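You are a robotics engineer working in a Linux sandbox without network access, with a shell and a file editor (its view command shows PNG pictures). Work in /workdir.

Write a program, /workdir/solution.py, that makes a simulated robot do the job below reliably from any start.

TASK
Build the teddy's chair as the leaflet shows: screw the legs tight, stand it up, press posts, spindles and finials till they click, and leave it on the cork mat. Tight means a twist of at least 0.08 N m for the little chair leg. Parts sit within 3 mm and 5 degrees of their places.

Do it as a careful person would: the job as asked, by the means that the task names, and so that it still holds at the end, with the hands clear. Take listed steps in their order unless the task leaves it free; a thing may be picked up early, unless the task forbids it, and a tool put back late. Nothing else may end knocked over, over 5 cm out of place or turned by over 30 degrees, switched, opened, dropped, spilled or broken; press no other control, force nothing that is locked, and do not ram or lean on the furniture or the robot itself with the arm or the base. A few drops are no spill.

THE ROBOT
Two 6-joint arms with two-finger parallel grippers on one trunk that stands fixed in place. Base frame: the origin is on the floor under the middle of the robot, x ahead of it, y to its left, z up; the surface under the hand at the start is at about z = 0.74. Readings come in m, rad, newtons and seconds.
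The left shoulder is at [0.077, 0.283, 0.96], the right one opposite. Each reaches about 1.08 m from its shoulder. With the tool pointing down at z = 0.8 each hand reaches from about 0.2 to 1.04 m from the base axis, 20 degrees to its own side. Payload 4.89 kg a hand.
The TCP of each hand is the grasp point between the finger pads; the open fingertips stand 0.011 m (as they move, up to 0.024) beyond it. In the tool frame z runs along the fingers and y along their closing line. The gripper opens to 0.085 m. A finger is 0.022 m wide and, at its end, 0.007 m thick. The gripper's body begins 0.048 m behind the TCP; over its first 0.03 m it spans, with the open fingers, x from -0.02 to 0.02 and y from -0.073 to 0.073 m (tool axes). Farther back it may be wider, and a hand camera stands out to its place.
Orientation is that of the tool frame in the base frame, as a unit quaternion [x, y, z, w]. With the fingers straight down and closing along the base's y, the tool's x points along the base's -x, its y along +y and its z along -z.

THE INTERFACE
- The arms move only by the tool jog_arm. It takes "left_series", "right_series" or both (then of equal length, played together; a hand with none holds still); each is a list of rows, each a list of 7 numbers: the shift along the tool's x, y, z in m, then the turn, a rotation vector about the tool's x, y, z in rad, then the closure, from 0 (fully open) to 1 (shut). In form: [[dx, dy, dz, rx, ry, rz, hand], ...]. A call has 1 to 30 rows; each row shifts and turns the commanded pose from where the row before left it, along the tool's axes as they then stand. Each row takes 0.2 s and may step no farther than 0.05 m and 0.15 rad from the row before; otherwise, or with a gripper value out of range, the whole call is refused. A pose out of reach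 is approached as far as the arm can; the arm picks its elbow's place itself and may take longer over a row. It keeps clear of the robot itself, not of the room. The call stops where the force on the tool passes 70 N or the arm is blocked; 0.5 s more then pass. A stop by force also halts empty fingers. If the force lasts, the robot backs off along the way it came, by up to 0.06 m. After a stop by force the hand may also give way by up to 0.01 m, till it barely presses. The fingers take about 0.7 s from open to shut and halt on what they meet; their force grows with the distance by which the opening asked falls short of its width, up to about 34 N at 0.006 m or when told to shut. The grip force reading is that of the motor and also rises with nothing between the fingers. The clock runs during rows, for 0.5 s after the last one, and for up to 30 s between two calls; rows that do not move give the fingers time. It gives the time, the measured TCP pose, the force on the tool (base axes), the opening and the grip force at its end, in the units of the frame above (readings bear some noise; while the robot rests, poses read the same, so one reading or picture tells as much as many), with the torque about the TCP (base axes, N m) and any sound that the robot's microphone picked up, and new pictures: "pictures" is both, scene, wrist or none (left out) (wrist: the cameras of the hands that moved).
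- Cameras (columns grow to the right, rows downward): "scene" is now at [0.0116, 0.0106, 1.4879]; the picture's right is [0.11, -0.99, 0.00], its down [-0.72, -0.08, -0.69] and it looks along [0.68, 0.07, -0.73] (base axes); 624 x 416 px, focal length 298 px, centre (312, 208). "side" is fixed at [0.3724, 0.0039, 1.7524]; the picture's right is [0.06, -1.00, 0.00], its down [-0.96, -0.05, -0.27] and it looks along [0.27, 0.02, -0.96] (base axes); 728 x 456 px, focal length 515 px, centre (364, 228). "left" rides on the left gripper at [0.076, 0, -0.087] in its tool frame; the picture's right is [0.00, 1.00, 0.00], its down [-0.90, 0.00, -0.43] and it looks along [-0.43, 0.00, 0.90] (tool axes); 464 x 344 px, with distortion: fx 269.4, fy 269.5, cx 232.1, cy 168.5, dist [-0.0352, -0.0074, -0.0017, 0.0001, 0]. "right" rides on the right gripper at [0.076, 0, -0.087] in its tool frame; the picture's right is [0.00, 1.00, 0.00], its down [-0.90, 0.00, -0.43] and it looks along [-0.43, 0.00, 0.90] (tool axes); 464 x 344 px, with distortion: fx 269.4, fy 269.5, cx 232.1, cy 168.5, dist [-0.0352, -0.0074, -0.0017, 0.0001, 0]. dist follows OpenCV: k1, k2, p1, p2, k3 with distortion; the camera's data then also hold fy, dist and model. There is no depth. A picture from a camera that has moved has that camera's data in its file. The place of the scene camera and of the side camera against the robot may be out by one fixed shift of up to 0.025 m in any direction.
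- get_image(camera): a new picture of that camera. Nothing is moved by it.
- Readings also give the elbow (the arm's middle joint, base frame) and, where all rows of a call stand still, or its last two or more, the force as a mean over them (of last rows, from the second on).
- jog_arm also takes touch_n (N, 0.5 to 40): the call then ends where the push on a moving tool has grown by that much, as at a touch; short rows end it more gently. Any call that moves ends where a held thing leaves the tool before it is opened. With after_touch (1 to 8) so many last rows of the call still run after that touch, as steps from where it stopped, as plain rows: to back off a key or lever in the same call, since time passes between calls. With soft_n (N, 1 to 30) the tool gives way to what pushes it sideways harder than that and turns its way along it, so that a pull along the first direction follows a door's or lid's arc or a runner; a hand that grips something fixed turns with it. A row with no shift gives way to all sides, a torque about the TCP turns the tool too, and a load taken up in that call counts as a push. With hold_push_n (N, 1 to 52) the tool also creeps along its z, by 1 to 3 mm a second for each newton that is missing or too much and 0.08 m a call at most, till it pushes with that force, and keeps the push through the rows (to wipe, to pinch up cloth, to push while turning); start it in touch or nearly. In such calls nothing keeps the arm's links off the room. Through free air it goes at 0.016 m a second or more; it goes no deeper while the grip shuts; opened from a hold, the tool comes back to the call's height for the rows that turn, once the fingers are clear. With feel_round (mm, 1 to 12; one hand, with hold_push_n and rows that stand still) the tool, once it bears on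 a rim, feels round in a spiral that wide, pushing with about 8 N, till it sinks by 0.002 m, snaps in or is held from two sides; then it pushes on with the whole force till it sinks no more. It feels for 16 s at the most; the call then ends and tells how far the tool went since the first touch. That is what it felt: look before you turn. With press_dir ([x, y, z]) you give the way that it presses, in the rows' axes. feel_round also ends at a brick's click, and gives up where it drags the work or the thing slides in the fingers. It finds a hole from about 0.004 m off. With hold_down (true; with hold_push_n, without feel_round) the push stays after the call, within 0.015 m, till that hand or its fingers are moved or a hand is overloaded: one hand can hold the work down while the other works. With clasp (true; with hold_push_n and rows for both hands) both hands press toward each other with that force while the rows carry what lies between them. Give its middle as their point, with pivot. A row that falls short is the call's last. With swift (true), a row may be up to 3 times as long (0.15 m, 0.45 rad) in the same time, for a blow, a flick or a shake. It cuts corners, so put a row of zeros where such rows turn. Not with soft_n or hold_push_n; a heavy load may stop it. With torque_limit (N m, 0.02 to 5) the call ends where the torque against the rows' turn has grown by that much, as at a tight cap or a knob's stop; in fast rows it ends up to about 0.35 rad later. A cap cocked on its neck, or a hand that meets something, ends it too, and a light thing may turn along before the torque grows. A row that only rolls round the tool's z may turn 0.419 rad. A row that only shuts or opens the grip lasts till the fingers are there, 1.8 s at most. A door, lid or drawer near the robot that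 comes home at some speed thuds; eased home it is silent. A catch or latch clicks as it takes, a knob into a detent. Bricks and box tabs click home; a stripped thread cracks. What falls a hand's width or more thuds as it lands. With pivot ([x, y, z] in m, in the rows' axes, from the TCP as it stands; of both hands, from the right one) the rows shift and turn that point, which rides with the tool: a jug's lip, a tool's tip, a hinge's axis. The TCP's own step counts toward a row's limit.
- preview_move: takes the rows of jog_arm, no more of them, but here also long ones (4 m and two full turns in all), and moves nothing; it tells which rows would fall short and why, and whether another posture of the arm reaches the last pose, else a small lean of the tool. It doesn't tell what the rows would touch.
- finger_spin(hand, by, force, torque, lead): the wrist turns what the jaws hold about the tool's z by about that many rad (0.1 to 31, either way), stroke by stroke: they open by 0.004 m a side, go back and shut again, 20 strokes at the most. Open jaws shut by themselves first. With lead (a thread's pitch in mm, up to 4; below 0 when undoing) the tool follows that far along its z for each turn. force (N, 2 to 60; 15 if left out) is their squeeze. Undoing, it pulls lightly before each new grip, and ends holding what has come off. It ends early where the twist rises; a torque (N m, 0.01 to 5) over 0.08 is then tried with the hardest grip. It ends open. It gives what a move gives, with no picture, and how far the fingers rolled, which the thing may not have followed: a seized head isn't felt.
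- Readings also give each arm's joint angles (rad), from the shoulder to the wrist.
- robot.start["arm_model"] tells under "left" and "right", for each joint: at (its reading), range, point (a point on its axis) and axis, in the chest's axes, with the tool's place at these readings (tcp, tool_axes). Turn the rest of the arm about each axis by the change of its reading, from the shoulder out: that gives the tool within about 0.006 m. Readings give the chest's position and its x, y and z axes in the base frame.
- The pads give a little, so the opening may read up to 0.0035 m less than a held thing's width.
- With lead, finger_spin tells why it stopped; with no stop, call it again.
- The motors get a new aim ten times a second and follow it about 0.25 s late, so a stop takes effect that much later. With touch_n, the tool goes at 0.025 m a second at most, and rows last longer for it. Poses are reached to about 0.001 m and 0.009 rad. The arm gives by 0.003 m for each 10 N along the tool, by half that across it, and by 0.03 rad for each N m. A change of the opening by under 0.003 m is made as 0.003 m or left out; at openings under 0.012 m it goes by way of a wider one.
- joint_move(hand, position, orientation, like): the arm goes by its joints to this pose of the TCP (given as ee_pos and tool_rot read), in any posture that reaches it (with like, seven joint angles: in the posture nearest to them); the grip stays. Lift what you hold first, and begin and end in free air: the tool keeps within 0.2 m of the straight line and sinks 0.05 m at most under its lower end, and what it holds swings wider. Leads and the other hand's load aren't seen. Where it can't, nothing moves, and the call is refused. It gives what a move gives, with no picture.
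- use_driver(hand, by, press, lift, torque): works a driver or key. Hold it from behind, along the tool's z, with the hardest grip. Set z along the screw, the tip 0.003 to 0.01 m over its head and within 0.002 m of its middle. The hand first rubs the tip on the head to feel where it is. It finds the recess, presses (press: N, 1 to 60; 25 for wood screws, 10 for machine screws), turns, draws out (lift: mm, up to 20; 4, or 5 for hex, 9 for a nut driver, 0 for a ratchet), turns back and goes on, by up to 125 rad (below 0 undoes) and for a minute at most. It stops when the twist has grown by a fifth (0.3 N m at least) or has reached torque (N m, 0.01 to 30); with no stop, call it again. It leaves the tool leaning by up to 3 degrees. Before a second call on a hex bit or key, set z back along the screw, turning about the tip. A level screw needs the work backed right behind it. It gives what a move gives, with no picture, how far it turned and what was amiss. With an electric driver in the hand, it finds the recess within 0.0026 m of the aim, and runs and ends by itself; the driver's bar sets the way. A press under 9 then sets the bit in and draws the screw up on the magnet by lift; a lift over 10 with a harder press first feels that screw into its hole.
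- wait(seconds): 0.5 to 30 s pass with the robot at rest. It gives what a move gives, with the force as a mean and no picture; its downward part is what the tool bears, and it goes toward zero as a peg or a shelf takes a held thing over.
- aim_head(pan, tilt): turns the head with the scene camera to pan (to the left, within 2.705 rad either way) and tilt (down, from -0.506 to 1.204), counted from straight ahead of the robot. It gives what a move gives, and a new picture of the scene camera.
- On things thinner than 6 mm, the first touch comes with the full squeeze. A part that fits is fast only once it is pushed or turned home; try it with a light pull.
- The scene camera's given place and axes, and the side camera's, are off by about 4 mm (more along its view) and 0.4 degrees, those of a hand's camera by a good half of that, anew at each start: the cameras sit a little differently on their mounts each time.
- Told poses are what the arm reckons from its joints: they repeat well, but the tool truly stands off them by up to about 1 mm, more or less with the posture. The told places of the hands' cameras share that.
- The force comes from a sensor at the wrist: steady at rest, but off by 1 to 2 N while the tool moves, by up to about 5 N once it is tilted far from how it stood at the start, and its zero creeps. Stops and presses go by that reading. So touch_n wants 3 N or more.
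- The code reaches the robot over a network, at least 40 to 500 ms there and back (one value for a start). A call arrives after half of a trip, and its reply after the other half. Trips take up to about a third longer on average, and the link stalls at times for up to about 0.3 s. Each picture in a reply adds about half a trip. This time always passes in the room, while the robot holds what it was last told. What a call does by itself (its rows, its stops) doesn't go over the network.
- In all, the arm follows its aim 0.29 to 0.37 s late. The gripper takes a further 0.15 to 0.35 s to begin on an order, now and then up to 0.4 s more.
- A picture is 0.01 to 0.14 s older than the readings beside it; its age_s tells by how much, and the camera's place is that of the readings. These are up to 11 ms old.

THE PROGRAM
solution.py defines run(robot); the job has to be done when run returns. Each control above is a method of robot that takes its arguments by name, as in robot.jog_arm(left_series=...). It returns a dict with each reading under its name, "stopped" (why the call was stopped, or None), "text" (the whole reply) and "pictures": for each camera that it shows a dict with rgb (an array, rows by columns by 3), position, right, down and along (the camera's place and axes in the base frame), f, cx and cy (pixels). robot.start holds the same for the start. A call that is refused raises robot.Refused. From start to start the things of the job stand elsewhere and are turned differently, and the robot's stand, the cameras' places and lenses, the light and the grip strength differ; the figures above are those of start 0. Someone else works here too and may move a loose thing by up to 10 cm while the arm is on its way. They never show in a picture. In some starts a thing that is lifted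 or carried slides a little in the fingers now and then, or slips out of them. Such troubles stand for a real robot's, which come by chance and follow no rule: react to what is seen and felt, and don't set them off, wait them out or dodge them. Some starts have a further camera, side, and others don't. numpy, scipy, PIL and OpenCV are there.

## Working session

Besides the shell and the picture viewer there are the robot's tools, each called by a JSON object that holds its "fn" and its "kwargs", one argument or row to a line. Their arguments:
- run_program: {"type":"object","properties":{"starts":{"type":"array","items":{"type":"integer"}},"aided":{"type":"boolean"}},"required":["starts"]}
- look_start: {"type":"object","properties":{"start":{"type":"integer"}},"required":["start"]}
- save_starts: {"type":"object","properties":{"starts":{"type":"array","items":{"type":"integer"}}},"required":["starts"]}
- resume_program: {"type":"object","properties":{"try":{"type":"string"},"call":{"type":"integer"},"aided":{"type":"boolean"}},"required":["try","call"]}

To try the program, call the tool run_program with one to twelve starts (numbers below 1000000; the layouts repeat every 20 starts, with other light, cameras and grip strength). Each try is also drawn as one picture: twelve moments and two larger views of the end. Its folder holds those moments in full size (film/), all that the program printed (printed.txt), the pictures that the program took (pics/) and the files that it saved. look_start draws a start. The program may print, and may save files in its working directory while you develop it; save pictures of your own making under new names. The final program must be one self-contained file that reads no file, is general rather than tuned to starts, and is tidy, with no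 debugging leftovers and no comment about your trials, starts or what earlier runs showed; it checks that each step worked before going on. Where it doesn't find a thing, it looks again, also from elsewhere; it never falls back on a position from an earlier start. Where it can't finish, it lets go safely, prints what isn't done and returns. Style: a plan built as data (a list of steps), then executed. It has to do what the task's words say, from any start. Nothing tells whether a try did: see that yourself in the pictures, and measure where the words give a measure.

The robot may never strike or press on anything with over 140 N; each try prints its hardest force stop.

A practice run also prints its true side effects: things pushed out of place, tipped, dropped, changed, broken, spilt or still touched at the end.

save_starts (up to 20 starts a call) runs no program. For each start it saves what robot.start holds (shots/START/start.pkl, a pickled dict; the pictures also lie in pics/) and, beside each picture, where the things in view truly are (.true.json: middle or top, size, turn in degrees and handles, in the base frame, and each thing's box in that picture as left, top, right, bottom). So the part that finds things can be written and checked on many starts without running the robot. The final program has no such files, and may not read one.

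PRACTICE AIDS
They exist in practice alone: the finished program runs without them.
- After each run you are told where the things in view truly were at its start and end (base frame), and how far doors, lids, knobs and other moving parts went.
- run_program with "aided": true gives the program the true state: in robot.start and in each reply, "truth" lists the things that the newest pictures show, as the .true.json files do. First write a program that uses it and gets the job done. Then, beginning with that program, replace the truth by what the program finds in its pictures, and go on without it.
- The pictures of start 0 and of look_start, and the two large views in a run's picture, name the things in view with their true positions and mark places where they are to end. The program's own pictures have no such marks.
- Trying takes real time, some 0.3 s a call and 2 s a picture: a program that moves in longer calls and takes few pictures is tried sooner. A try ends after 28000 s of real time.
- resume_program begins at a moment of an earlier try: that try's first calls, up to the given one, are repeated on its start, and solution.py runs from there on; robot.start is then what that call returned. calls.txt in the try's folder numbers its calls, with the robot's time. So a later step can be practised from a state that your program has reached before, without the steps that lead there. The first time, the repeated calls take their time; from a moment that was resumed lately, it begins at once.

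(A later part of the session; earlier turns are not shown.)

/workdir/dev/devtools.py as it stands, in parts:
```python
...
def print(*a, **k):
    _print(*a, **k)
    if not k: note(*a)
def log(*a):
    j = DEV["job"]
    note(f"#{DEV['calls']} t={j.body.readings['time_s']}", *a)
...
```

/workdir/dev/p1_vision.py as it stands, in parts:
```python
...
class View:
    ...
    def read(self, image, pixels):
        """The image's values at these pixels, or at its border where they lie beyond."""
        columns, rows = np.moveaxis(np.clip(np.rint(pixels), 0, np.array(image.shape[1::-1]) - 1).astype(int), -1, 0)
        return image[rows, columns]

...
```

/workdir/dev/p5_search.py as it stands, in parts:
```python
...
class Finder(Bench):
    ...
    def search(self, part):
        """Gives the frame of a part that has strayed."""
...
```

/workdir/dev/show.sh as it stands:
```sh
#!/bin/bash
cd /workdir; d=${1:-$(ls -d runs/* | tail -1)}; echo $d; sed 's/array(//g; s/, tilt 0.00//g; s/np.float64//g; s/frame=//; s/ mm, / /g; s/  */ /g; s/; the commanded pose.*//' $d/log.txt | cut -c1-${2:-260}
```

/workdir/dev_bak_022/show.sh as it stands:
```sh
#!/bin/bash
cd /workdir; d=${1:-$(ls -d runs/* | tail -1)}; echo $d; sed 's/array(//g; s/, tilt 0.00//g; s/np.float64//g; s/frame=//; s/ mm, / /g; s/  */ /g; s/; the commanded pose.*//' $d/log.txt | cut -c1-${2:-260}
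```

View /workdir/runs/023_start22/film.png

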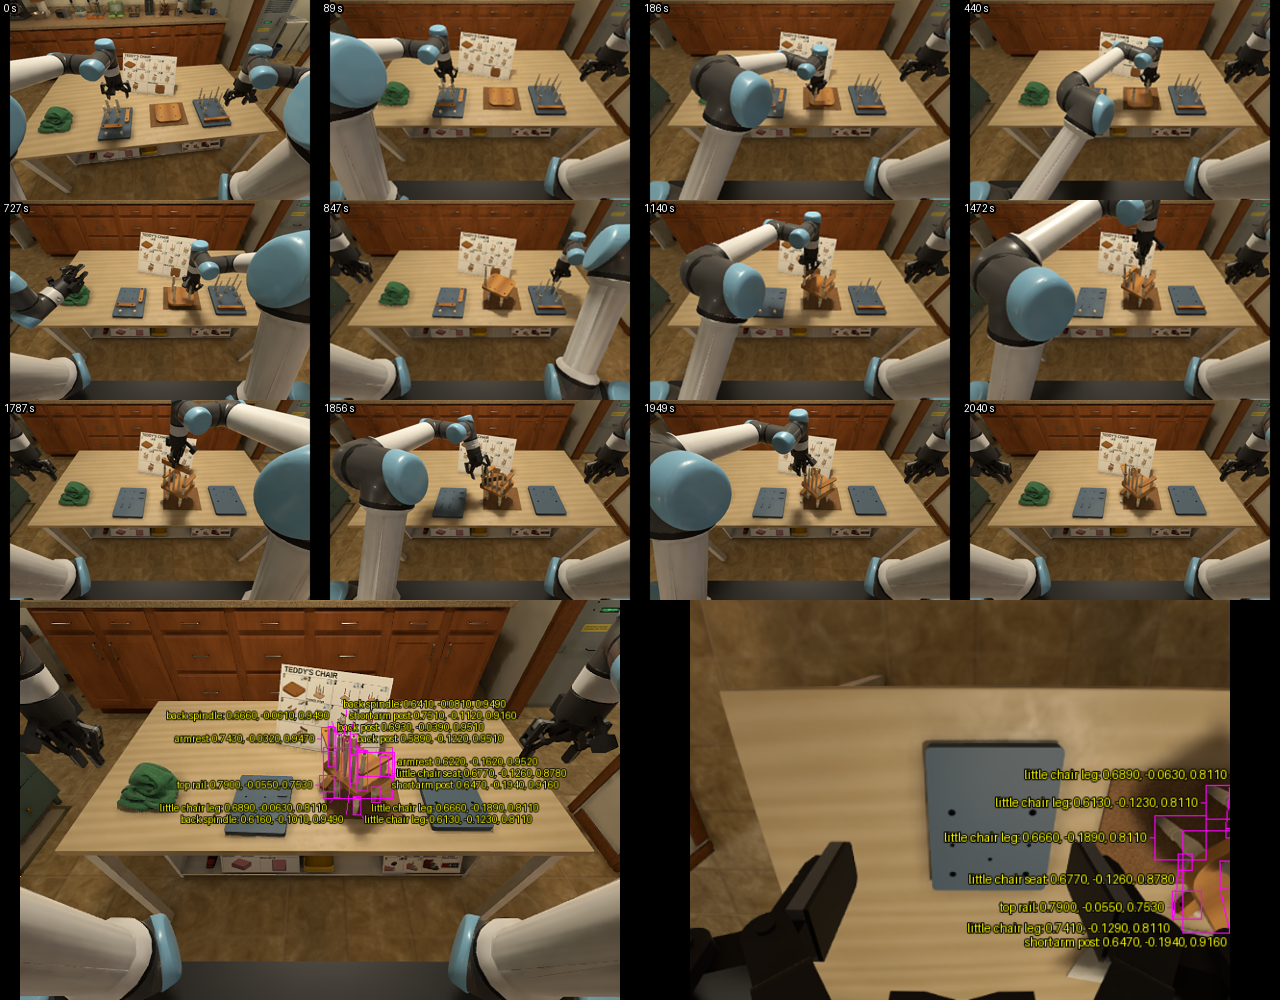

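```bash
cd /workdir && bash dev/show.sh runs/023_start26 240 | awk '/STEP 17/,0' | grep -v -E "freely|lead |^ TRUE " | head -40; echo; bash dev/show.sh runs/023_start30 240 | awk '/STEP 17/,0' | grep -v -E "freely|lead |^ TRUE " | head -24; ls runs/023_start26/v*.pkl | tail -40 | tr '\n' ' '; cat dev/views.py
```

```text
#497 t=1214.5 STEP 17 press in part 11 (spindle)
#500 t=1222.7 tray 1.0 [0.11 0.15 0. ]
#500 t=1222.7 part spindle 0.63 [-0.03 0.07 0. ] 0.0
#504 t=1232.0 grip 0.0103
#505 t=1234.1 carry 18 [908, 908, 908, 908, 915, 953, 991, 1029, 1067, 1105, 1105, 1105, 1105, 1105, 1067, 1035, 1067, 1105] -2
#505 t=1234.1 INJECT 10 0.6391113785171454 13
press in part 11 (spindle): DEV drop
#508 t=1242.3 TROUBLE
#515 t=1254.0 find seat Fit([666.8 -37.3 887.5] yaw 165.36, share=0.8368983957219251, shares=[0.97, 0. , 0. , 0. , 0. , 1. , 1. , 1. , 0.75, 0.99, 0.76, 0. , 0.59, 1. , 0. , 0. , 0.89, 0. , 0. , 0. ])) [667.2 -36.9 887. ] yaw 165.36
#541 t=1327.1 suspects [(0.71, 0.56, [887., -38., 748.])), (0.82, 0.67, [891., -19., 748.])), (0.75, 0.6, [879., -46., 757.])), (0.7, 0.55, [ 890., -155., 804.])), (0.2, 0.2, [ 704., -298., 825.])), (0.34, 0.34, [619., 8., 952.])), (0.3, 0.
 TRUELOST 10 {'name': 'back spindle', 'centre': [0.635, -0.014, 0.932], 'size': [0.012, 0.012, 0.143], 'yaw': -80.0, 'tilt': 52, 'foot_top_z': [0.883, 0.981]}
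#546 t=1370.1 closely right Fit([882.1 -67.7 742.7] yaw 76.22, tilt 88.79, share=0.665, shares=[0.67]))
 TRUEPART [] mine [896.61 -8.67 743.99] [0.24 0.97 0.02] 89
#550 t=1386.2 closely right Fit([897.4 24. 756.4] yaw 76.46, tilt 92.62, share=0.5960591133004927, shares=[0.6]))
 TRUEPART [] mine [883.21 -34.96 753.62] [-0.23 -0.97 -0.05] 93
#554 t=1403.2 closely right Fit([866.4 -91.5 754. ] yaw 73.72, tilt 92.46, share=0.6607142857142857, shares=[0.66]))
 TRUEPART [] mine [883.46 -33.25 751.35] [ 0.28 0.96 -0.04] 92
#558 t=1417.2 closely right Fit([ 864.4 -147.8 761. ] yaw -11.65, tilt 29.13, share=0.605, shares=[0.6]))
 TRUEPART [] mine [ 892.85 -155.99 814.11] [ 0.47 -0.13 0.87] 29
#558 t=1417.2 grasp 17.1 right [ -5.49 -22.37 69.22] [0.23 0.94 0.26] [0. 0. 0.] (-119.8793218892587, 0.02950397570716956)
#562 t=1428.1 touched [-0.51 1.02 47.7 ]
press in part 11 (spindle): something is in the way of the spindle
#562 t=1428.1 TROUBLE
#571 t=1453.9 closely right Fit([880.4 -79.2 743.5] yaw 74.65, tilt 89.68, share=0.676923076923077, shares=[0.68]))
 TRUEPART [] mine [895.14 -20.3 743.83] [0.24 0.97 0.01] 90
#571 t=1453.9 grasp 18.4 right [ -5.64 -22.59 110.79] [0.21 0.84 0.5 ] [0. 0. 0.] (-121.3034552046774, 0.041078366517592224)
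#573 t=1461.7 touched [-0.03 0.38 47.4 ]
press in part 11 (spindle): something is in the way of the spindle
#573 t=1461.7 TROUBLE
#584 t=1489.6 closely right Fit([878.9 -93.3 744.7] yaw 75.32, tilt 89.80, share=0.7035175879396985, shares=[0.7]))
 TRUEPART [] mine [893.43 -34.37 744.87] [0.24 0.97 0. ] 90
#584 t=1489.6 grasp 13.2 right [ -5.04 -20.39 42. ] [0.24 0.97 0. ] [0. 0. 0.] (-119.6860095344313, 0.018370957892375972)
press in part 11 (spindle): the right arm does not get to [ 0.89 -0.05 0.82]: out of reach
#591 t=1506.5 TROUBLE
#599 t=1530.5 closely right Fit([881. -85.4 746.6] yaw 79.63, tilt 90.89, share=0.6908212560386473, shares=[0.69]))
 TRUEPART [] mine [895.66 -26.44 745.65] [ 0.24 0.97 -0.02] 91
#599 t=1530.5 grasp 12.2 right [ -4.83 -19.41 42. ] [0.24 0.97 0. ] [ 0. 0. -0.] (59.51276671696422, 0.009902402022747836)
#602 t=1542.7 touched [-0.11 0.34 38.37]
press in part 11 (spindle): something is in the way of the spindle
#602 t=1542.7 TROUBLE

#641 t=1491.3 STEP 17 press in part 11 (spindle)
#644 t=1499.0 tray 1.0 [-0.63 0.38 0. ]
#644 t=1499.0 part spindle 0.56 [-0.12 0.06 0. ] 0.0
#649 t=1508.2 grip 0.0104
#650 t=1510.0 carry 24 [909, 909, 909, 909, 909, 889, 889, 889, 893, 893, 893, 927, 960, 998, 1036, 1036, 1036, 1036, 1036, 1036, 1036, 1036, 1068, 1106] 87
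#651 t=1515.8 TEXT stopped in row 24 (right hand): the held thing left the tool
press in part 11 (spindle): the right hand lost what it held
#651 t=1515.8 TROUBLE
#657 t=1523.8 find seat Fit([736.7 -25.7 887.5] yaw 162.36, share=0.8827751196172249, shares=[0.91, 0. , 0. , 0. , 0. , 1. , 0.9 , 1. , 0.82, 0.97, 1. , 0. , 0.76, 0.96, 0. , 0. , 0.93, 0. , 0. , 0. ])) [736.7 -25.4 887. ] yaw 162.49
#683 t=1590.2 suspects [(0.59, 0.44, [1013., -53., 750.])), (0.68, 0.53, [1013., -74., 750.])), (0.62, 0.47, [1014., -78., 749.])), (0.86, 0.86, [699., -23., 893.])), (0.25, 0.25, [ 804., -296., 821.])), (0.31, 0.31, [691., 22., 949.])), (0
 TRUELOST 10 {'name': 'back spindle', 'centre': [0.698, -0.022, 0.893], 'size': [0.012, 0.012, 0.143], 'yaw': -153.0, 'tilt': 91, 'foot_top_z': [0.883, 0.902]}
#689 t=1633.1 closely left Fit([728.2 -76.3 893.9] yaw -61.52, tilt 91.08, share=0.85, shares=[0.85]))
 TRUEPART [([-1.24, 0.9 , 0.27]), -153.0, 91)] mine [699.24 -22.9 892.73] [-0.48 0.88 -0.02] 91
press in part 11 (spindle): the spindle lies where no hand gets at it
#689 t=1633.1 TROUBLE
#697 t=1658.2 closely left Fit([728.1 -76.1 893.9] yaw -63.62, tilt 91.14, share=0.8383838383838383, shares=[0.84]))
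 TRUEPART [([-1.13, 0.76, 0.3 ]), -153.0, 91)] mine [699.13 -22.76 892.7 ] [-0.48 0.88 -0.02] 91
press in part 11 (spindle): the spindle lies where no hand gets at it
#697 t=1658.2 TROUBLE
#705 t=1682.5 closely left Fit([727.8 -75.4 893.7] yaw -63.36, tilt 91.03, share=0.8636363636363636, shares=[0.86]))
 TRUEPART [([-0.79, 0.02, 0.44]), -153.0, 91)] mine [698.79 -22.02 892.56] [-0.48 0.88 -0.02] 91
press in part 11 (spindle): the spindle lies where no hand gets at it
#705 t=1682.5 TROUBLE
#713 t=1707.7 closely left Fit([728.1 -76.1 893.5] yaw -63.64, tilt 91.15, share=0.868020304568528, shares=[0.87]))
runs/023_start26/v0550.pkl runs/023_start26/v0552.pkl runs/023_start26/v0554.pkl runs/023_start26/v0556.pkl runs/023_start26/v0558.pkl runs/023_start26/v0569.pkl runs/023_start26/v0571.pkl runs/023_start26/v0582.pkl runs/023_start26/v0584.pkl runs/023_start26/v0597.pkl runs/023_start26/v0599.pkl runs/023_start26/v0608.pkl runs/023_start26/v0610.pkl runs/023_start26/v0616.pkl runs/023_start26/v0618.pkl runs/023_start26/v0620.pkl runs/023_start26/v0623.pkl runs/023_start26/v0625.pkl runs/023_start26/v0627.pkl runs/023_start26/v0629.pkl runs/023_start26/v0631.pkl runs/023_start26/v0633.pkl runs/023_start26/v0636.pkl runs/023_start26/v0638.pkl runs/023_start26/v0640.pkl runs/023_start26/v0642.pkl runs/023_start26/v0644.pkl runs/023_start26/v0646.pkl runs/023_start26/v0649.pkl runs/023_start26/v0651.pkl runs/023_start26/v0653.pkl runs/023_start26/v0655.pkl runs/023_start26/v0659.pkl runs/023_start26/v0663.pkl runs/023_start26/v0671.pkl runs/023_start26/v0673.pkl runs/023_start26/v0684.pkl runs/023_start26/v0686.pkl runs/023_start26/v0699.pkl runs/023_start26/v0701.pkl import sys,pickle,glob,cv2,numpy as np
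# views.py out scale cols run n1 n2 ...
out,sc,cols,run=sys.argv[1],float(sys.argv[2]),int(sys.argv[3]),sys.argv[4]
sys.path.insert(0,'dev'); from vis import sheet
ims=[]
for n in sys.argv[5:]:
    d=pickle.load(open(glob.glob(f'runs/{run}/v{int(n):04d}.pkl')[0],'rb'))
    im=cv2.resize(np.ascontiguousarray(d['picture']['rgb'][::-1,::-1,::-1]),None,fx=sc,fy=sc,interpolation=cv2.INTER_CUBIC)
    cv2.putText(im,f"{n} {d['side']} w={d['opening']}",(5,im.shape[0]-8),0,0.5,(0,255,255),1); ims.append(im)
sheet(out,ims,cols)
```

```bash
cd /workdir && ls runs/023_start26/v05[1-4]*.pkl | sed 's/.*v//; s/.pkl//' | tr '\n' ' ' ; python3 dev/views.py tmp/a.png 0.9 4 023_start26 $(ls runs/023_start26/v05[1-4]*.pkl | sed 's/.*v//; s/.pkl//' | head -12); python3 dev/views.py tmp/b.png 1.5 2 023_start30 687 689; cat dev/p4z_scan.py
```

```text
0515 0518 0520 0522 0524 0526 0528 0531 0533 0535 0537 0539 0541 0544 0546 0548 

# ---------------------------------------------------------------- spotting a part in pictures

NEUTRAL = 0.2

# Where a part may be: its middle, the way along it, and the evidence for that.
Lead = namedtuple("Lead", "evidence centre lengthwise")


class Scan:
    """A view with the known things struck out, in which to look for a part of one kind.

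    The turned parts are paler than what they lie on, and the flat ones redder.
    """

    def __init__(self, view, kind, parts, seat, floors):
        self.view, self.kind, self.seat, self.eye = view, kind, seat, view.camera.origin
        drop = (self.eye[2] - TABLE) / np.maximum(-view.all_rays[..., 2], 0.05)
        self.range = np.percentile(drop[view.clear], 30)
        blur = max(1.0, 0.4 / self.range)
        glow = cv2.GaussianBlur(np.log(view.rgb + 16) @ ([0.5, 0, 0.5] if kind.round else [1.6, 0, -0.6]), (0, 0), blur)
        self.slope = (np.gradient(glow, axis=1) + 1j * np.gradient(glow, axis=0)) * blur
        struck = np.uint8(~view.clear)
        for shape, frame in parts:
            corners = box_corners(shape, frame, MM)
            if view.camera.local(corners)[:, 2].min() > 0.02:
                cv2.fillConvexPoly(struck, cv2.convexHull(np.rint(view.project(corners)).astype(np.int32)), 1)
        self.free = struck == 0
        for shape, frame in (seat, *floors):
            for depth in (0, shape.top - shape.bottom):
                rim = np.rint(view.project(frame(shape.rim - UP * depth))).astype(np.int32)
                cv2.polylines(struck, [rim], True, 1, 3)
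        self.struck = struck > 0
        ground = self.eye + drop[..., None] * view.all_rays
        self.near = ground[..., 0] < 1.2
        table = self.free & (np.abs(ground[..., 0] - seat[1].origin[0]) < 0.2) & (np.abs(ground[..., 1]) < 0.62)
        table &= in_sight([seat, *floors], ground, self.eye, 5 * MM)
        blue, green = (tint - np.median(tint[table if table.any() else view.clear])
                       for tint in tints(cv2.GaussianBlur(view.rgb, (0, 0), 0.8)))
        if kind.round:
            self.wood = (blue > -0.2) & (blue < 0.42) & (np.abs(green) < 0.2)
        else:
            self.wood = (blue < -0.2) & (green < -0.08)

    @staticmethod
    def flank(slope, struck, inward):
        """How much a slope looks like the part's edge, given the way into the part: 0 to 1."""
        rise = np.maximum((slope * np.conj(inward)).real, 0)
        return np.where(struck, NEUTRAL, rise ** 4 / (np.abs(slope) ** 2 + 0.02 ** 2) ** 2)

    @cached_property
    def bars(self):
        """Pairs of rays through places where wood lies between two parallel edges."""
        height, width = self.struck.shape
        side, ball = int(np.hypot(height, width)), self.kind is FINIAL
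        ratings = []
        for degrees in range(0, 180, 5):
            onto = cv2.getRotationMatrix2D((width / 2, height / 2), degrees, 1)
            onto[:, 2] += (side - width) / 2, (side - height) / 2
            layers = [self.flank(self.slope, self.struck, way * np.exp(1j * np.radians(degrees))) for way in (1j, -1j)]
            layers = cv2.warpAffine(np.dstack([*layers, self.wood & self.free]).astype(np.float32), onto, (side, side))
            rating = []
            for scale in self.view.focal[0] / self.range * 1.2 ** np.arange(-2, 4):
                length = int((0.1 if ball else 0.35) * self.kind.length * scale) * 2 + 1
                upper, lower, wood = cv2.split(cv2.blur(layers, (length, 1)))
                half = int(round(self.kind.girth * scale))
                rating.append(np.minimum(np.roll(upper, half, 0), np.roll(lower, -half, 0)) * wood)
            ratings.append(cv2.warpAffine(np.max(rating, axis=0), onto, (width, height), flags=cv2.WARP_INVERSE_MAP | 1))
        rating = (np.mean(ratings, axis=0) if ball else np.max(ratings, axis=0)) * self.near
        bars = []
        while len(bars) < 4 and rating.max() > 0.22:
            row, column = np.unravel_index(np.argmax(rating), rating.shape)
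            angle = np.radians(5 * np.argmax([layer[row, column] for layer in ratings]))
            run = np.array([np.cos(angle), np.sin(angle)])
            bars.append(self.view.rays([column, row] + np.outer((0, 10), run)))
            reach = self.view.focal[0] / self.range * np.array([self.kind.length / 2, 2 * self.kind.girth])
            cv2.ellipse(rating, (int(column), int(row)), (int(reach[0]), int(reach[1])), np.degrees(angle), 0, 360, 0, -1)
        return bars

    def evidence(self, centres, axes, share=1.0):
        """How much the picture speaks for, or against, this share of a part with these middles and axes."""
        view, kind = self.view, self.kind
        rays = unit(centres - self.eye)
        steps = np.linspace(-0.45, 0.45, 12) * kind.length * share
        if kind is FINIAL:
            angles = np.linspace(0, np.pi, len(steps), endpoint=False)[:, None]
            first = unit(np.cross(rays, view.camera.axes[:, 1]))[:, None]
            axes, steps = first * np.cos(angles) + np.cross(rays[:, None], first) * np.sin(angles), 0 * steps
        else:
            axes = axes[:, None]
        points = centres[:, None] + steps[:, None] * axes
        across = np.cross(axes, rays[:, None])
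        middle, *flanks = (view.project(points + side * kind.girth * unit(across)) for side in (0, 1, -1))
        sides = [self.flank(view.read(self.slope, flank), view.read(self.struck, flank),
                            np.exp(1j * np.angle((middle - flank) @ [1, 1j]))) for flank in flanks]
        seen = view.read(self.free, middle) * in_sight([self.seat], points, self.eye) * np.linalg.norm(across, axis=-1)
        count = np.maximum(seen.sum(axis=1), 1e-3)
        left, right, wood = (np.sum(seen * values, axis=1) / count for values in (*sides, view.read(self.wood, middle)))
        return (np.sqrt(left * right) * wood - NEUTRAL) * seen.mean(axis=1)


def follow_bar(scans, source, bar, floors):
    """The likeliest place of a part that one scan shows as this bar."""
    kind, (ray, beside) = source.kind, bar
    heights = np.arange(TABLE + 4 * MM, source.seat[1].origin[2] + 0.1, 3 * MM)
    leans = np.radians([0] if kind is FINIAL else np.arange(-80, 81, 5))
    sideways = unit(beside - (beside @ ray) * ray)
    centres = np.repeat(source.eye + np.outer((heights - source.eye[2]) / min(ray[2], -0.05), ray), len(leans), axis=0)
    axes = np.tile(np.outer(np.cos(leans), sideways) + np.outer(np.sin(leans), ray), (len(heights), 1))

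    def best(centres, axes, share):
        ends = centres[:, None] + np.linspace(-0.5, 0.5, 5)[:, None] * share * kind.length * axes[:, None]
        gap = np.min([shape.distance(frame.local(ends)) for shape, frame in floors], axis=(0, 2)) - kind.girth
        evidence = sum(scan.evidence(centres, axes, share) for scan in scans)
        evidence -= np.clip(gap / 0.15, 0, 0.2) + np.maximum(-gap - 8 * MM, 0) / 0.02 + 0.05 * np.abs(axes[:, 2])
        k = np.argmax(evidence)
        return Lead(evidence[k], centres[k], axes[k])

    lead = best(centres, axes, 0.6)
    for _ in range(2):
        shifts = np.outer(np.linspace(-0.35, 0.35, 29) * kind.length, lead.lengthwise)
        lead = best(lead.centre + shifts, np.tile(lead.lengthwise, (len(shifts), 1)), 1.0)
        steps = grid(1, 1, 1, step=1)
        shifts, turns = np.repeat(steps, len(steps), axis=0), np.tile(steps, (len(steps), 1))
        lead = best(lead.centre + 1.2 * MM * shifts, unit(lead.lengthwise + 0.03 * turns), 1.0)
    if kind is FINIAL:
        return lead._replace(lengthwise=UP)
    beyond = lead.centre + np.outer((-0.8, 0.8), kind.length * lead.lengthwise)
    going_on = sum(scan.evidence(beyond, np.tile(lead.lengthwise, (2, 1)), 0.4) for scan in scans)
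    return lead._replace(evidence=lead.evidence - max(*going_on, 0))


def fit_freely(views, kind, frame, blinds):
    """Fits a part that lies about where this frame puts it, trying the attitudes that look alike."""
    model, free = Model.of(kind.shape, blinds), range(5 if kind.round else 6)
    shifts = grid(*(2 * MM + 0.1 * kind.length * kind.lengthwise), step=2 * MM)

    def shifted(guess):
        return search_outline(views, model, [guess], shifts @ guess.axes.T)

    fits = []
    for found, _ in sorted((shifted(frame @ attitude) for attitude in kind.attitudes), key=lambda pair: -pair[1])[:4]:
        found, _ = shifted(fit_outline(views, model, found, free, (3, 2)).frame)
        fit = fit_outline(views, model, found, free, (3, 2, 1.5, 1.2))
        fits.append((rate_outline(views, model, fit.frame, np.zeros((1, 3)))[0] + fit.share, fit))
    log("freely", [(round(float(r), 2), round(float(f.share), 2)) for r, f in fits])
    return max(fits, key=lambda rated: rated[0])[1]


def varied_views(views, point, count=3):
    """A few of the views that show this point large and from different sides."""
    rays = {view: unit(point - view.camera.origin) for view in views}
    chosen = [min(views, key=lambda view: view.pixel_size(point))]
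    while len(chosen) < min(count, len(views)):
        chosen.append(max(views, key=lambda view: min(np.linalg.norm(rays[view] - rays[other]) for other in chosen)
                          / view.pixel_size(point) ** 2))
    return chosen


def sightings(scans, floors, blinds):
    """Fits of the part at the few places that the scans speak most for."""
    kind, fits = scans[0].kind, []
    leads = sorted((follow_bar(scans, scan, bar, floors) for scan in scans for bar in scan.bars),
                   key=lambda lead: -lead.evidence)
    while leads and leads[0].evidence > 0.05 and len(fits) < 4:
        lead = leads[0]
        leads = [other for other in leads if np.linalg.norm(other.centre - lead.centre) > 25 * MM]
        views = [scan.view for scan in scans if scan.evidence(lead.centre[None], lead.lengthwise[None])[0] > 0.05]
        if views:
            frame = kind.along(lead.centre, lead.lengthwise)
            fits.append(fit_freely(varied_views(views, lead.centre), kind, frame, blinds))
            log("lead", round(lead.evidence, 2), lead.centre / MM, lead.lengthwise, len(views), round(fits[-1].share, 2))
    return fits
```

View /workdir/tmp/a.png

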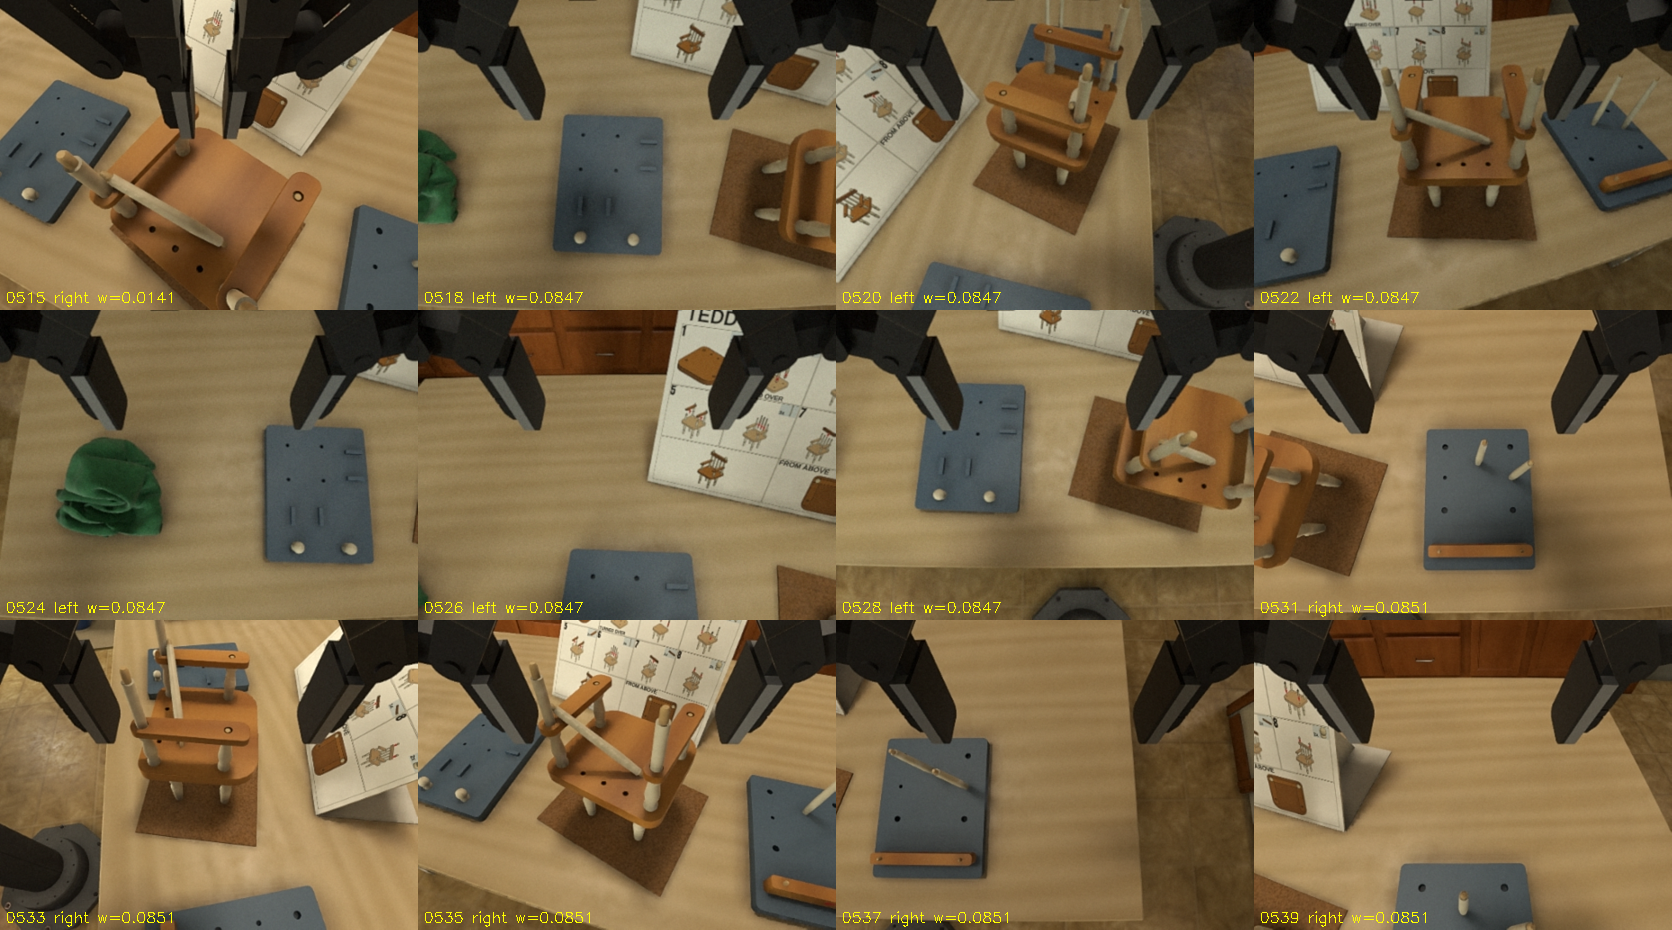

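View /workdir/tmp/b.png

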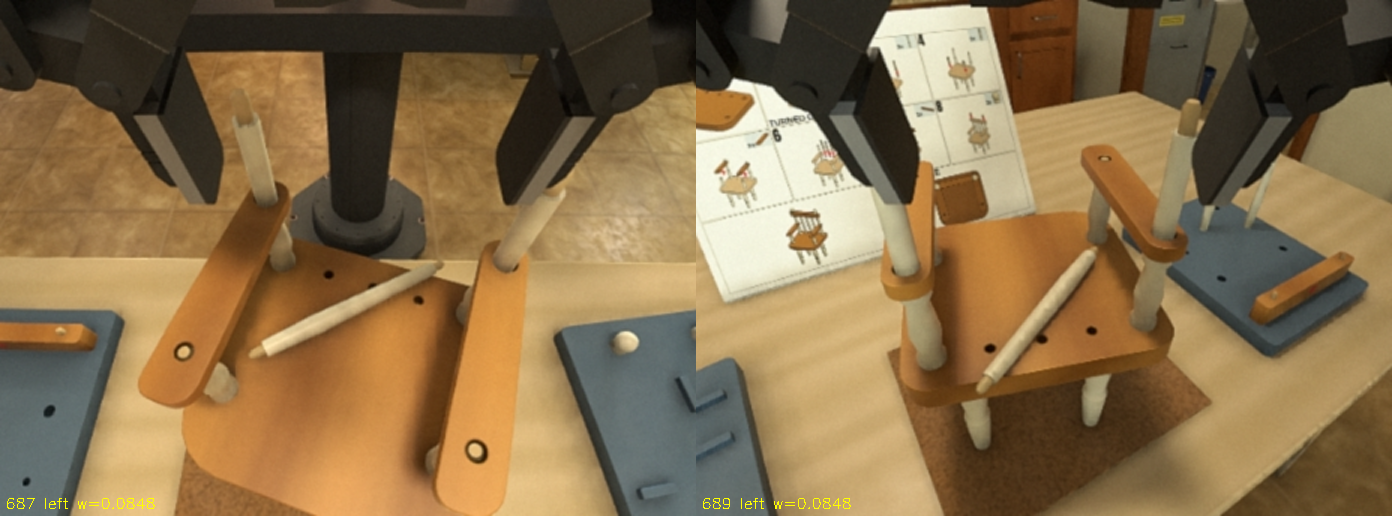

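```bash
cd /workdir && cat > tmp/drops.py <<'E'
import re,glob
for d in sorted(glob.glob('runs/0[12][0-9]_start*')):
    try: L=open(d+'/log.txt').read().split('\n')
    except: continue
    last=None;step=None
    for i,l in enumerate(L):
        m=re.match(r'#(\d+) t=([\d.]+) (\w+)(.*)',l)
        if not m: continue
        if m[3]=='STEP': step=m[4]
        if m[3] in('grip','taken'): tg=float(m[2]); kind=m[3]
        if 'left the tool' in l:
            lost=next((x for x in L[i:i+60] if 'TRUELOST' in x),'')
            c=re.search(r"'centre': (\[.*?\]).*'tilt': (\d+)",lost)
            print(d[5:],step[:34],'| after',kind,round(float(m[2])-tg,1),'last',last,re.search(r'row \d+',l)[0] if 'row' in l else '', c and (c[1],c[2]))
        if m[3]!='TEXT': last=m[3]+(m[4][:3] if m[3]=='carry' else '')
E
python3 tmp/drops.py; bash dev/show.sh runs/023_start27 200 | awk '/STEP 11/,/STEP 12/' | grep -v -E "freely|lead |^ TRUE " | head -48
```

```text
019_start11  14 press in part 8 (arm post) | after grip 5.7 last grip row 14 None
019_start14  18 press in part 12 (spindle) | after grip 4.7 last grip row 12 None
019_start8  9 screw in part 4 (leg) | after grip 3.2 last grip row 5 None
019_start9  12 press in part 6 (back post) | after grip 4.2 last grip row 7 None
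019_start9  13 press in part 7 (arm post) | after grip 7.1 last grip row 22 None
022_start0  14 press in part 8 (short post) | after grip 4.4 last grip row 11 ('[0.686, -0.173, 0.768]', '90')
022_start11  8 screw in part 3 (leg) | after grip 9.4 last collar row 1 ('[0.518, -0.002, 0.76]', '77')
022_start6  8 screw in part 3 (leg) | after grip 5.1 last grip row 12 ('[0.374, 0.262, 0.011]', '89')
022_start9  5 screw in part 1 (leg) | after grip 3.6 last grip row 5 ('[0.393, 0.512, 0.011]', '89')
023_start23  11 press in part 5 (back post) | after grip 3.9 last grip row 5 ('[0.557, -0.082, 0.751]', '95')
023_start23  13 press in part 7 (short post) | after grip 7.1 last carry 19 row 20 ('[0.71, 0.089, 0.896]', '90')
023_start23  20 put on part 14 (top rail) | after grip 8.3 last TROUBLE row 5 ('[0.656, -0.481, 0.757]', '0')
023_start27  8 screw in part 3 (leg) | after grip 36.3 last touch row 1 ('[0.656, -0.196, 0.751]', '89')
023_start30  16 put on part 10 (armrest) | after grip 5.9 last carry 29 row 16 ('[0.829, 0.292, 0.765]', '0')
023_start30  17 press in part 11 (spindle) | after grip 7.6 last carry 24 row 24 ('[0.698, -0.022, 0.893]', '91')
023_start32  20 put on part 14 (top rail) | after grip 150.7 last touched row 1 ('[0.584, -0.243, 0.777]', '0')
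#443 t=1013.4 STEP 11 press in part 5 (back post)
#445 t=1025.1 tray 1.0 [ 0.45 -0.38 0. ]
#445 t=1025.1 part back post 0.81 [-0.11 -0.3 0. ] 0.0
#450 t=1034.3 grip 0.0116
#451 t=1036.1 carry 24 [914, 914, 914, 914, 914, 894, 894, 894, 894, 894, 894, 894, 927, 965, 1003, 1041, 1041, 1041, 1041, 1041, 1041, 1041, 1041, 1041] 87
#451 t=1036.1 INJECT 4 0.5763948402376183 14
press in part 5 (back post): DEV drop
#454 t=1043.7 TROUBLE
#460 t=1051.8 find seat Fit([749.3 -20.1 886.4] yaw 161.09, share=0.9512195121951219, shares=[0.86, 1. , 1. , 0. , 1. , 1. , 1. , 1. ])) [749.1 -20.3 887. ] yaw 161.09
#486 t=1116.9 suspects [(0.87, 0.72, [997., 34., 748.])), (0.66, 0.51, [1003., -7., 747.])), (0.66, 0.51, [1009., -107., 748.])), (0.6, 0.45, [1050., -80., 820.])), (0.18, 0.18, [ 863., -247., 824.]))
 TRUELOST 4 {'name': 'back post', 'centre': [0.997, 0.033, 0.749], 'size': [0.016, 0.016, 0.151], 'yaw': -171.0, 'tilt': 90, 'foot_top_z': [0.737, 0.76]}
#492 t=1158.1 closely left Fit([1007.3 -29.6 748. ] yaw 98.29, tilt 90.26, share=0.7975206611570248, shares=[0.8]))
 TRUEPART [([-1.1 , -0.68, 1.31]), -171.0, 90)] mine [998.1 33.68 747.69] [-0.14 0.99 -0. ] 90
#492 t=1158.1 nudge left [974.2 140.9 771.9] yaw -72.97, tilt 148.39 [ 32.4 -55.91 0. ] 6
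#499 t=1185.4 find seat Fit([749.5 -20. 886.4] yaw 161.09, share=0.9864406779661017, shares=[0.97, 1. , 0.97, 1. , 1. , 1. , 1. , 1. ])) [749.3 -20.1 887. ] yaw 161.09
#525 t=1243.8 suspects [(0.64, 0.49, [995., 30., 751.])), (0.58, 0.43, [1012., -30., 738.])), (0.62, 0.47, [995., 29., 752.])), (0.63, 0.48, [1006., -113., 750.])), (0.3, 0.3, [ 858., -244., 827.])), 
 TRUELOST 4 {'name': 'back post', 'centre': [0.997, 0.033, 0.748], 'size': [0.016, 0.016, 0.151], 'yaw': -172.0, 'tilt': 90, 'foot_top_z': [0.737, 0.759]}
#531 t=1285.5 closely left Fit([1007. -30. 747.8] yaw -82.09, tilt 90.46, share=0.8089430894308943, shares=[0.81]))
 TRUEPART [([-1.24, -0.35, 0.72]), -172.0, 90)] mine [998.24 33.35 747.28] [-0.14 0.99 -0.01] 90
#531 t=1285.5 nudge left [975. 140.7 771.3] yaw 106.65, tilt 148.39 [ 32.03 -56.13 0. ] 3
#540 t=1315.4 find seat Fit([749.5 -20. 886.4] yaw 161.08, share=0.9283276450511946, shares=[0.83, 1. , 0.88, 1. , 1. , 1. , 1. , 1. ])) [749.5 -20. 887. ] yaw 161.09
#566 t=1375.1 suspects [(0.81, 0.66, [998., 33., 749.])), (0.6, 0.45, [993., 37., 764.])), (0.59, 0.44, [1012., -116., 739.])), (0.58, 0.43, [1004., -62., 764.])), (0.26, 0.26, [ 862., -247., 828.])),
 TRUELOST 4 {'name': 'back post', 'centre': [0.997, 0.033, 0.748], 'size': [0.016, 0.016, 0.151], 'yaw': -172.0, 'tilt': 90, 'foot_top_z': [0.737, 0.759]}
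#572 t=1415.4 closely left Fit([1007.8 -29.9 747.2] yaw -81.59, tilt 89.91, share=0.823045267489712, shares=[0.82]))
 TRUEPART [([-1.45, -0.44, 0.73]), -172.0, 90)] mine [998.45 33.44 747.27] [-0.15 0.99 0. ] 90
#572 t=1415.4 nudge left [974.3 140.6 772. ] yaw -72.84, tilt 148.39 [ 32.52 -55.84 0. ] 3
#579 t=1440.4 find seat Fit([749.4 -20.1 886.3] yaw 161.09, share=0.9864406779661017, shares=[0.96, 1. , 1. , 1. , 1. , 1. , 1. , 1. ])) [749.5 -20. 887. ] yaw 161.08
#605 t=1502.1 suspects [(0.76, 0.61, [1000., 22., 745.])), (0.72, 0.57, [997., 15., 750.])), (0.62, 0.47, [1003., -36., 750.])), (0.7, 0.55, [1005., -107., 751.])), (0.2, 0.2, [ 858., -247., 834.])), 
 TRUELOST 4 {'name': 'back post', 'centre': [0.997, 0.033, 0.748], 'size': [0.016, 0.016, 0.151], 'yaw': -172.0, 'tilt': 90, 'foot_top_z': [0.737, 0.759]}
#611 t=1542.3 closely left Fit([1007.3 -29.7 747.8] yaw -81.74, tilt 90.09, share=0.8215767634854771, shares=[0.82]))
 TRUEPART [([-1.14, -0.62, 0.31]), -172.0, 90)] mine [998.14 33.62 747.69] [-0.14 0.99 -0. ] 90
#611 t=1542.3 nudge left [974.3 140.8 772.2] yaw 107.01, tilt 148.39 [ 32.38 -55.93 0. ] 3
#620 t=1573.2 find seat Fit([749.5 -20.1 886.8] yaw 161.10, share=0.9898305084745763, shares=[0.97, 1. , 1. , 1. , 1. , 1. , 1. , 1. ])) [749.4 -20.1 887. ] yaw 161.09
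#646 t=1637.6 suspects [(0.62, 0.47, [993., 32., 757.])), (0.69, 0.54, [1002., 9., 745.])), (0.65, 0.5, [1008., -105., 749.])), (0.61, 0.46, [991., -31., 767.])), (0.28, 0.28, [ 861., -242., 823.])), 
 TRUELOST 4 {'name': 'back post', 'centre': [0.997, 0.033, 0.748], 'size': [0.016, 0.016, 0.151], 'yaw': -172.0, 'tilt': 90, 'foot_top_z': [0.737, 0.759]}
#652 t=1677.4 closely left Fit([1012.6 -59. 747.3] yaw -81.18, tilt 89.84, share=0.6090534979423868, shares=[0.61]))
 TRUEPART [([-5.76, 28.75, 0.53]), -172.0, 90)] mine [1002.76 4.25 747.47] [-0.15 0.99 0. ] 90
#657 t=1689.4 closely right Fit([1016.7 -35.2 745.6] yaw 81.93, tilt 90.07, share=0.551440329218107, shares=[0.55]))
 TRUEPART [] mine [1007.75 -98.57 745.48] [-0.14 -0.99 -0. ] 90
#662 t=1703.5 closely left Fit([1007.4 -29.6 747.5] yaw -81.88, tilt 90.29, share=0.8414634146341463, shares=[0.84]))
 TRUEPART [([-1.33, -0.71, 0.81]), -172.0, 90)] mine [998.33 33.71 747.19] [-0.14 0.99 -0.01] 90
#662 t=1703.5 nudge left [974.7 141. 771.4] yaw -73.13, tilt 148.39 [ 32.24 -56.01 0. ] 3
#669 t=1728.8 find seat Fit([749.3 -20.2 886.3] yaw 161.08, share=0.9726962457337884, shares=[0.92, 1. , 1. , 1. , 1. , 1. , 1. , 1. ])) [749.5 -20.1 887. ] yaw 161.10
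#695 t=1786.3 suspects [(0.89, 0.74, [999., 31., 748.])), (0.85, 0.7, [998., 33., 748.])), (0.68, 0.53, [995., 33., 755.])), (0.64, 0.49, [1010., -113., 747.])), (0.17, 0.17, [ 862., -246., 831.])), (
 TRUELOST 4 {'name': 'back post', 'centre': [0.997, 0.033, 0.748], 'size': [0.016, 0.016, 0.151], 'yaw': -172.0, 'tilt': 90, 'foot_top_z': [0.737, 0.759]}
#701 t=1826.4 closely left Fit([1006.9 -29.4 748.1] yaw -81.93, tilt 90.33, share=0.8285714285714286, shares=[0.83]))
 TRUEPART [([-0.92, -0.95, 0.26]), -172.0, 90)] mine [997.92 33.95 747.74] [-0.14 0.99 -0.01] 90
#701 t=1826.4 nudge left [974.4 141.2 771.9] yaw 106.81, tilt 148.39 [ 32.19 -56.04 0. ] 3
```

```bash
cd /workdir && bash dev/show.sh runs/023_start27 200 | awk '/STEP 11/,/STEP 12/' | grep -v -E "freely|lead |^ TRUE |suspects|find seat|closely|TRUEPART" | sed -E "s/'name.*'centre': //; s/, 'size.*'yaw'//; s/, 'foot.*//" | tail -42; python3 dev/views.py tmp/a.png 1.3 2 023_start27 490 492; sed -n 492,498p runs/023_start27/calls.txt
```

```text
 TRUELOST 4 {[0.997, 0.032, 0.748]: -172.0, 'tilt': 90
#1264 t=3580.0 nudge left [974.5 139.4 771.3] yaw -72.98, tilt 148.39 [ 32.39 -55.92 0. ] 3
 TRUELOST 4 {[0.997, 0.032, 0.748]: -172.0, 'tilt': 90
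#1315 t=3727.5 nudge left [974.2 139.7 772.1] yaw 106.87, tilt 148.39 [ 32.24 -56. 0. ] 3
 TRUELOST 4 {[0.997, 0.032, 0.748]: -172.0, 'tilt': 90
#1356 t=3850.6 nudge left [974.6 139.5 771.4] yaw -73.11, tilt 148.39 [ 32.26 -56. 0. ] 3
 TRUELOST 4 {[0.997, 0.032, 0.748]: -172.0, 'tilt': 90
#1395 t=3970.8 nudge left [974.1 139.6 772. ] yaw 106.93, tilt 148.39 [ 32.3 -55.97 0. ] 3
 TRUELOST 4 {[0.997, 0.032, 0.748]: -172.0, 'tilt': 90
#1436 t=4099.7 nudge left [974.5 139.5 771.7] yaw -73.20, tilt 148.39 [ 32.17 -56.04 0. ] 3
 TRUELOST 4 {[0.997, 0.031, 0.748]: -172.0, 'tilt': 90
#1475 t=4229.0 nudge left [974.3 139.5 772.1] yaw 106.74, tilt 148.39 [ 32.11 -56.08 0. ] 3
 TRUELOST 4 {[0.997, 0.031, 0.748]: -172.0, 'tilt': 90
#1516 t=4364.3 nudge left [974.4 139.2 771.9] yaw -73.39, tilt 148.39 [ 31.99 -56.15 0. ] 3
 TRUELOST 4 {[0.997, 0.031, 0.748]: -172.0, 'tilt': 90
#1555 t=4482.3 nudge left [974.7 138.9 771.4] yaw 106.75, tilt 148.39 [ 32.12 -56.08 0. ] 3
 TRUELOST 4 {[0.997, 0.031, 0.748]: -172.0, 'tilt': 90
#1596 t=4605.3 nudge left [974.3 139.2 772.1] yaw -73.18, tilt 148.39 [ 32.19 -56.04 0. ] 3
 TRUELOST 4 {[0.997, 0.031, 0.748]: -172.0, 'tilt': 90
#1636 t=4731.6 nudge left [974.3 139.1 771.9] yaw 106.60, tilt 148.39 [ 31.97 -56.16 0. ] 3
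press in part 5 (back post): the back post does not come to hand
#1642 t=4751.8 TROUBLE
 TRUELOST 4 {[0.997, 0.031, 0.748]: -172.0, 'tilt': 90
#1687 t=4879.7 nudge left [974.5 138.9 771.5] yaw -73.19, tilt 148.39 [ 32.18 -56.04 0. ] 3
 TRUELOST 4 {[0.997, 0.031, 0.748]: -172.0, 'tilt': 90
#1726 t=5010.2 nudge left [974.3 138.4 771.8] yaw 106.94, tilt 148.39 [ 32.31 -55.97 0. ] 3
 TRUELOST 4 {[0.997, 0.031, 0.748]: -172.0, 'tilt': 90
#1769 t=5140.5 nudge left [973.7 138.2 772.4] yaw -72.88, tilt 148.39 [ 32.48 -55.86 0. ] 3
 TRUELOST 4 {[0.997, 0.031, 0.748]: -172.0, 'tilt': 90
#1808 t=5262.3 grasp 17.6 left [ -1.52 -22.98 118.78] [ 0.06 0.96 -0.26] [-0. 0. -0.] (-72.00481660573602, 0.010497377575741429)
#1815 t=5275.0 grip 0.0119 [ 0.03 0.53 -0.32]
#1824 t=5297.9 examined 0.86 [ 0.52 -0.4 -0.27] 0.243169216151927
#1830 t=5307.8 taken 0.0168 [-0.5 1.7 -2.2] [-1.1 0.5 0.5]
#1838 t=5326.6 examined 0.82 [-1.28 0.16 -0.03] 0.5324310485930144
#1842 t=5336.6 taken 0.0119 [-1.6 1. 0.6] [ 0. 1.5 -3. ]
#1845 t=5344.5 carry 19 [1038, 1000, 962, 924, 921, 924, 927, 929, 913, 893, 893, 893, 893, 926, 964, 1002, 1040, 1040, 1040] 0
#1847 t=5350.4 seat 0.98 [749.2 -19.6 887. ] yaw 160.74 [ 0.48 -0.52 0. ]
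 TRUEHELD [([ 0.46, -0.41, -0.34]), 0)] seat [([-0.19, -0.43, -9. ]), 0.3, 0)]
#1850 t=5359.2 touch True [0.31 0.03 0.96]
#1851 t=5361.1 TEXT heard: snap
#1851 t=5361.1 push 13 [716.8 62.3 983.2] [-1.1 -0.2 10.6]
#1855 t=5366.9 STEP 12 press in part 6 (back post)
492 1158.1 s jog_arm
493 1163.4 s jog_arm
494 1167.8 s jog_arm
495 1172.0 s jog_arm
496 1173.8 s jog_arm
497 1179.4 s jog_arm
498 1183.6 s jog_arm
```

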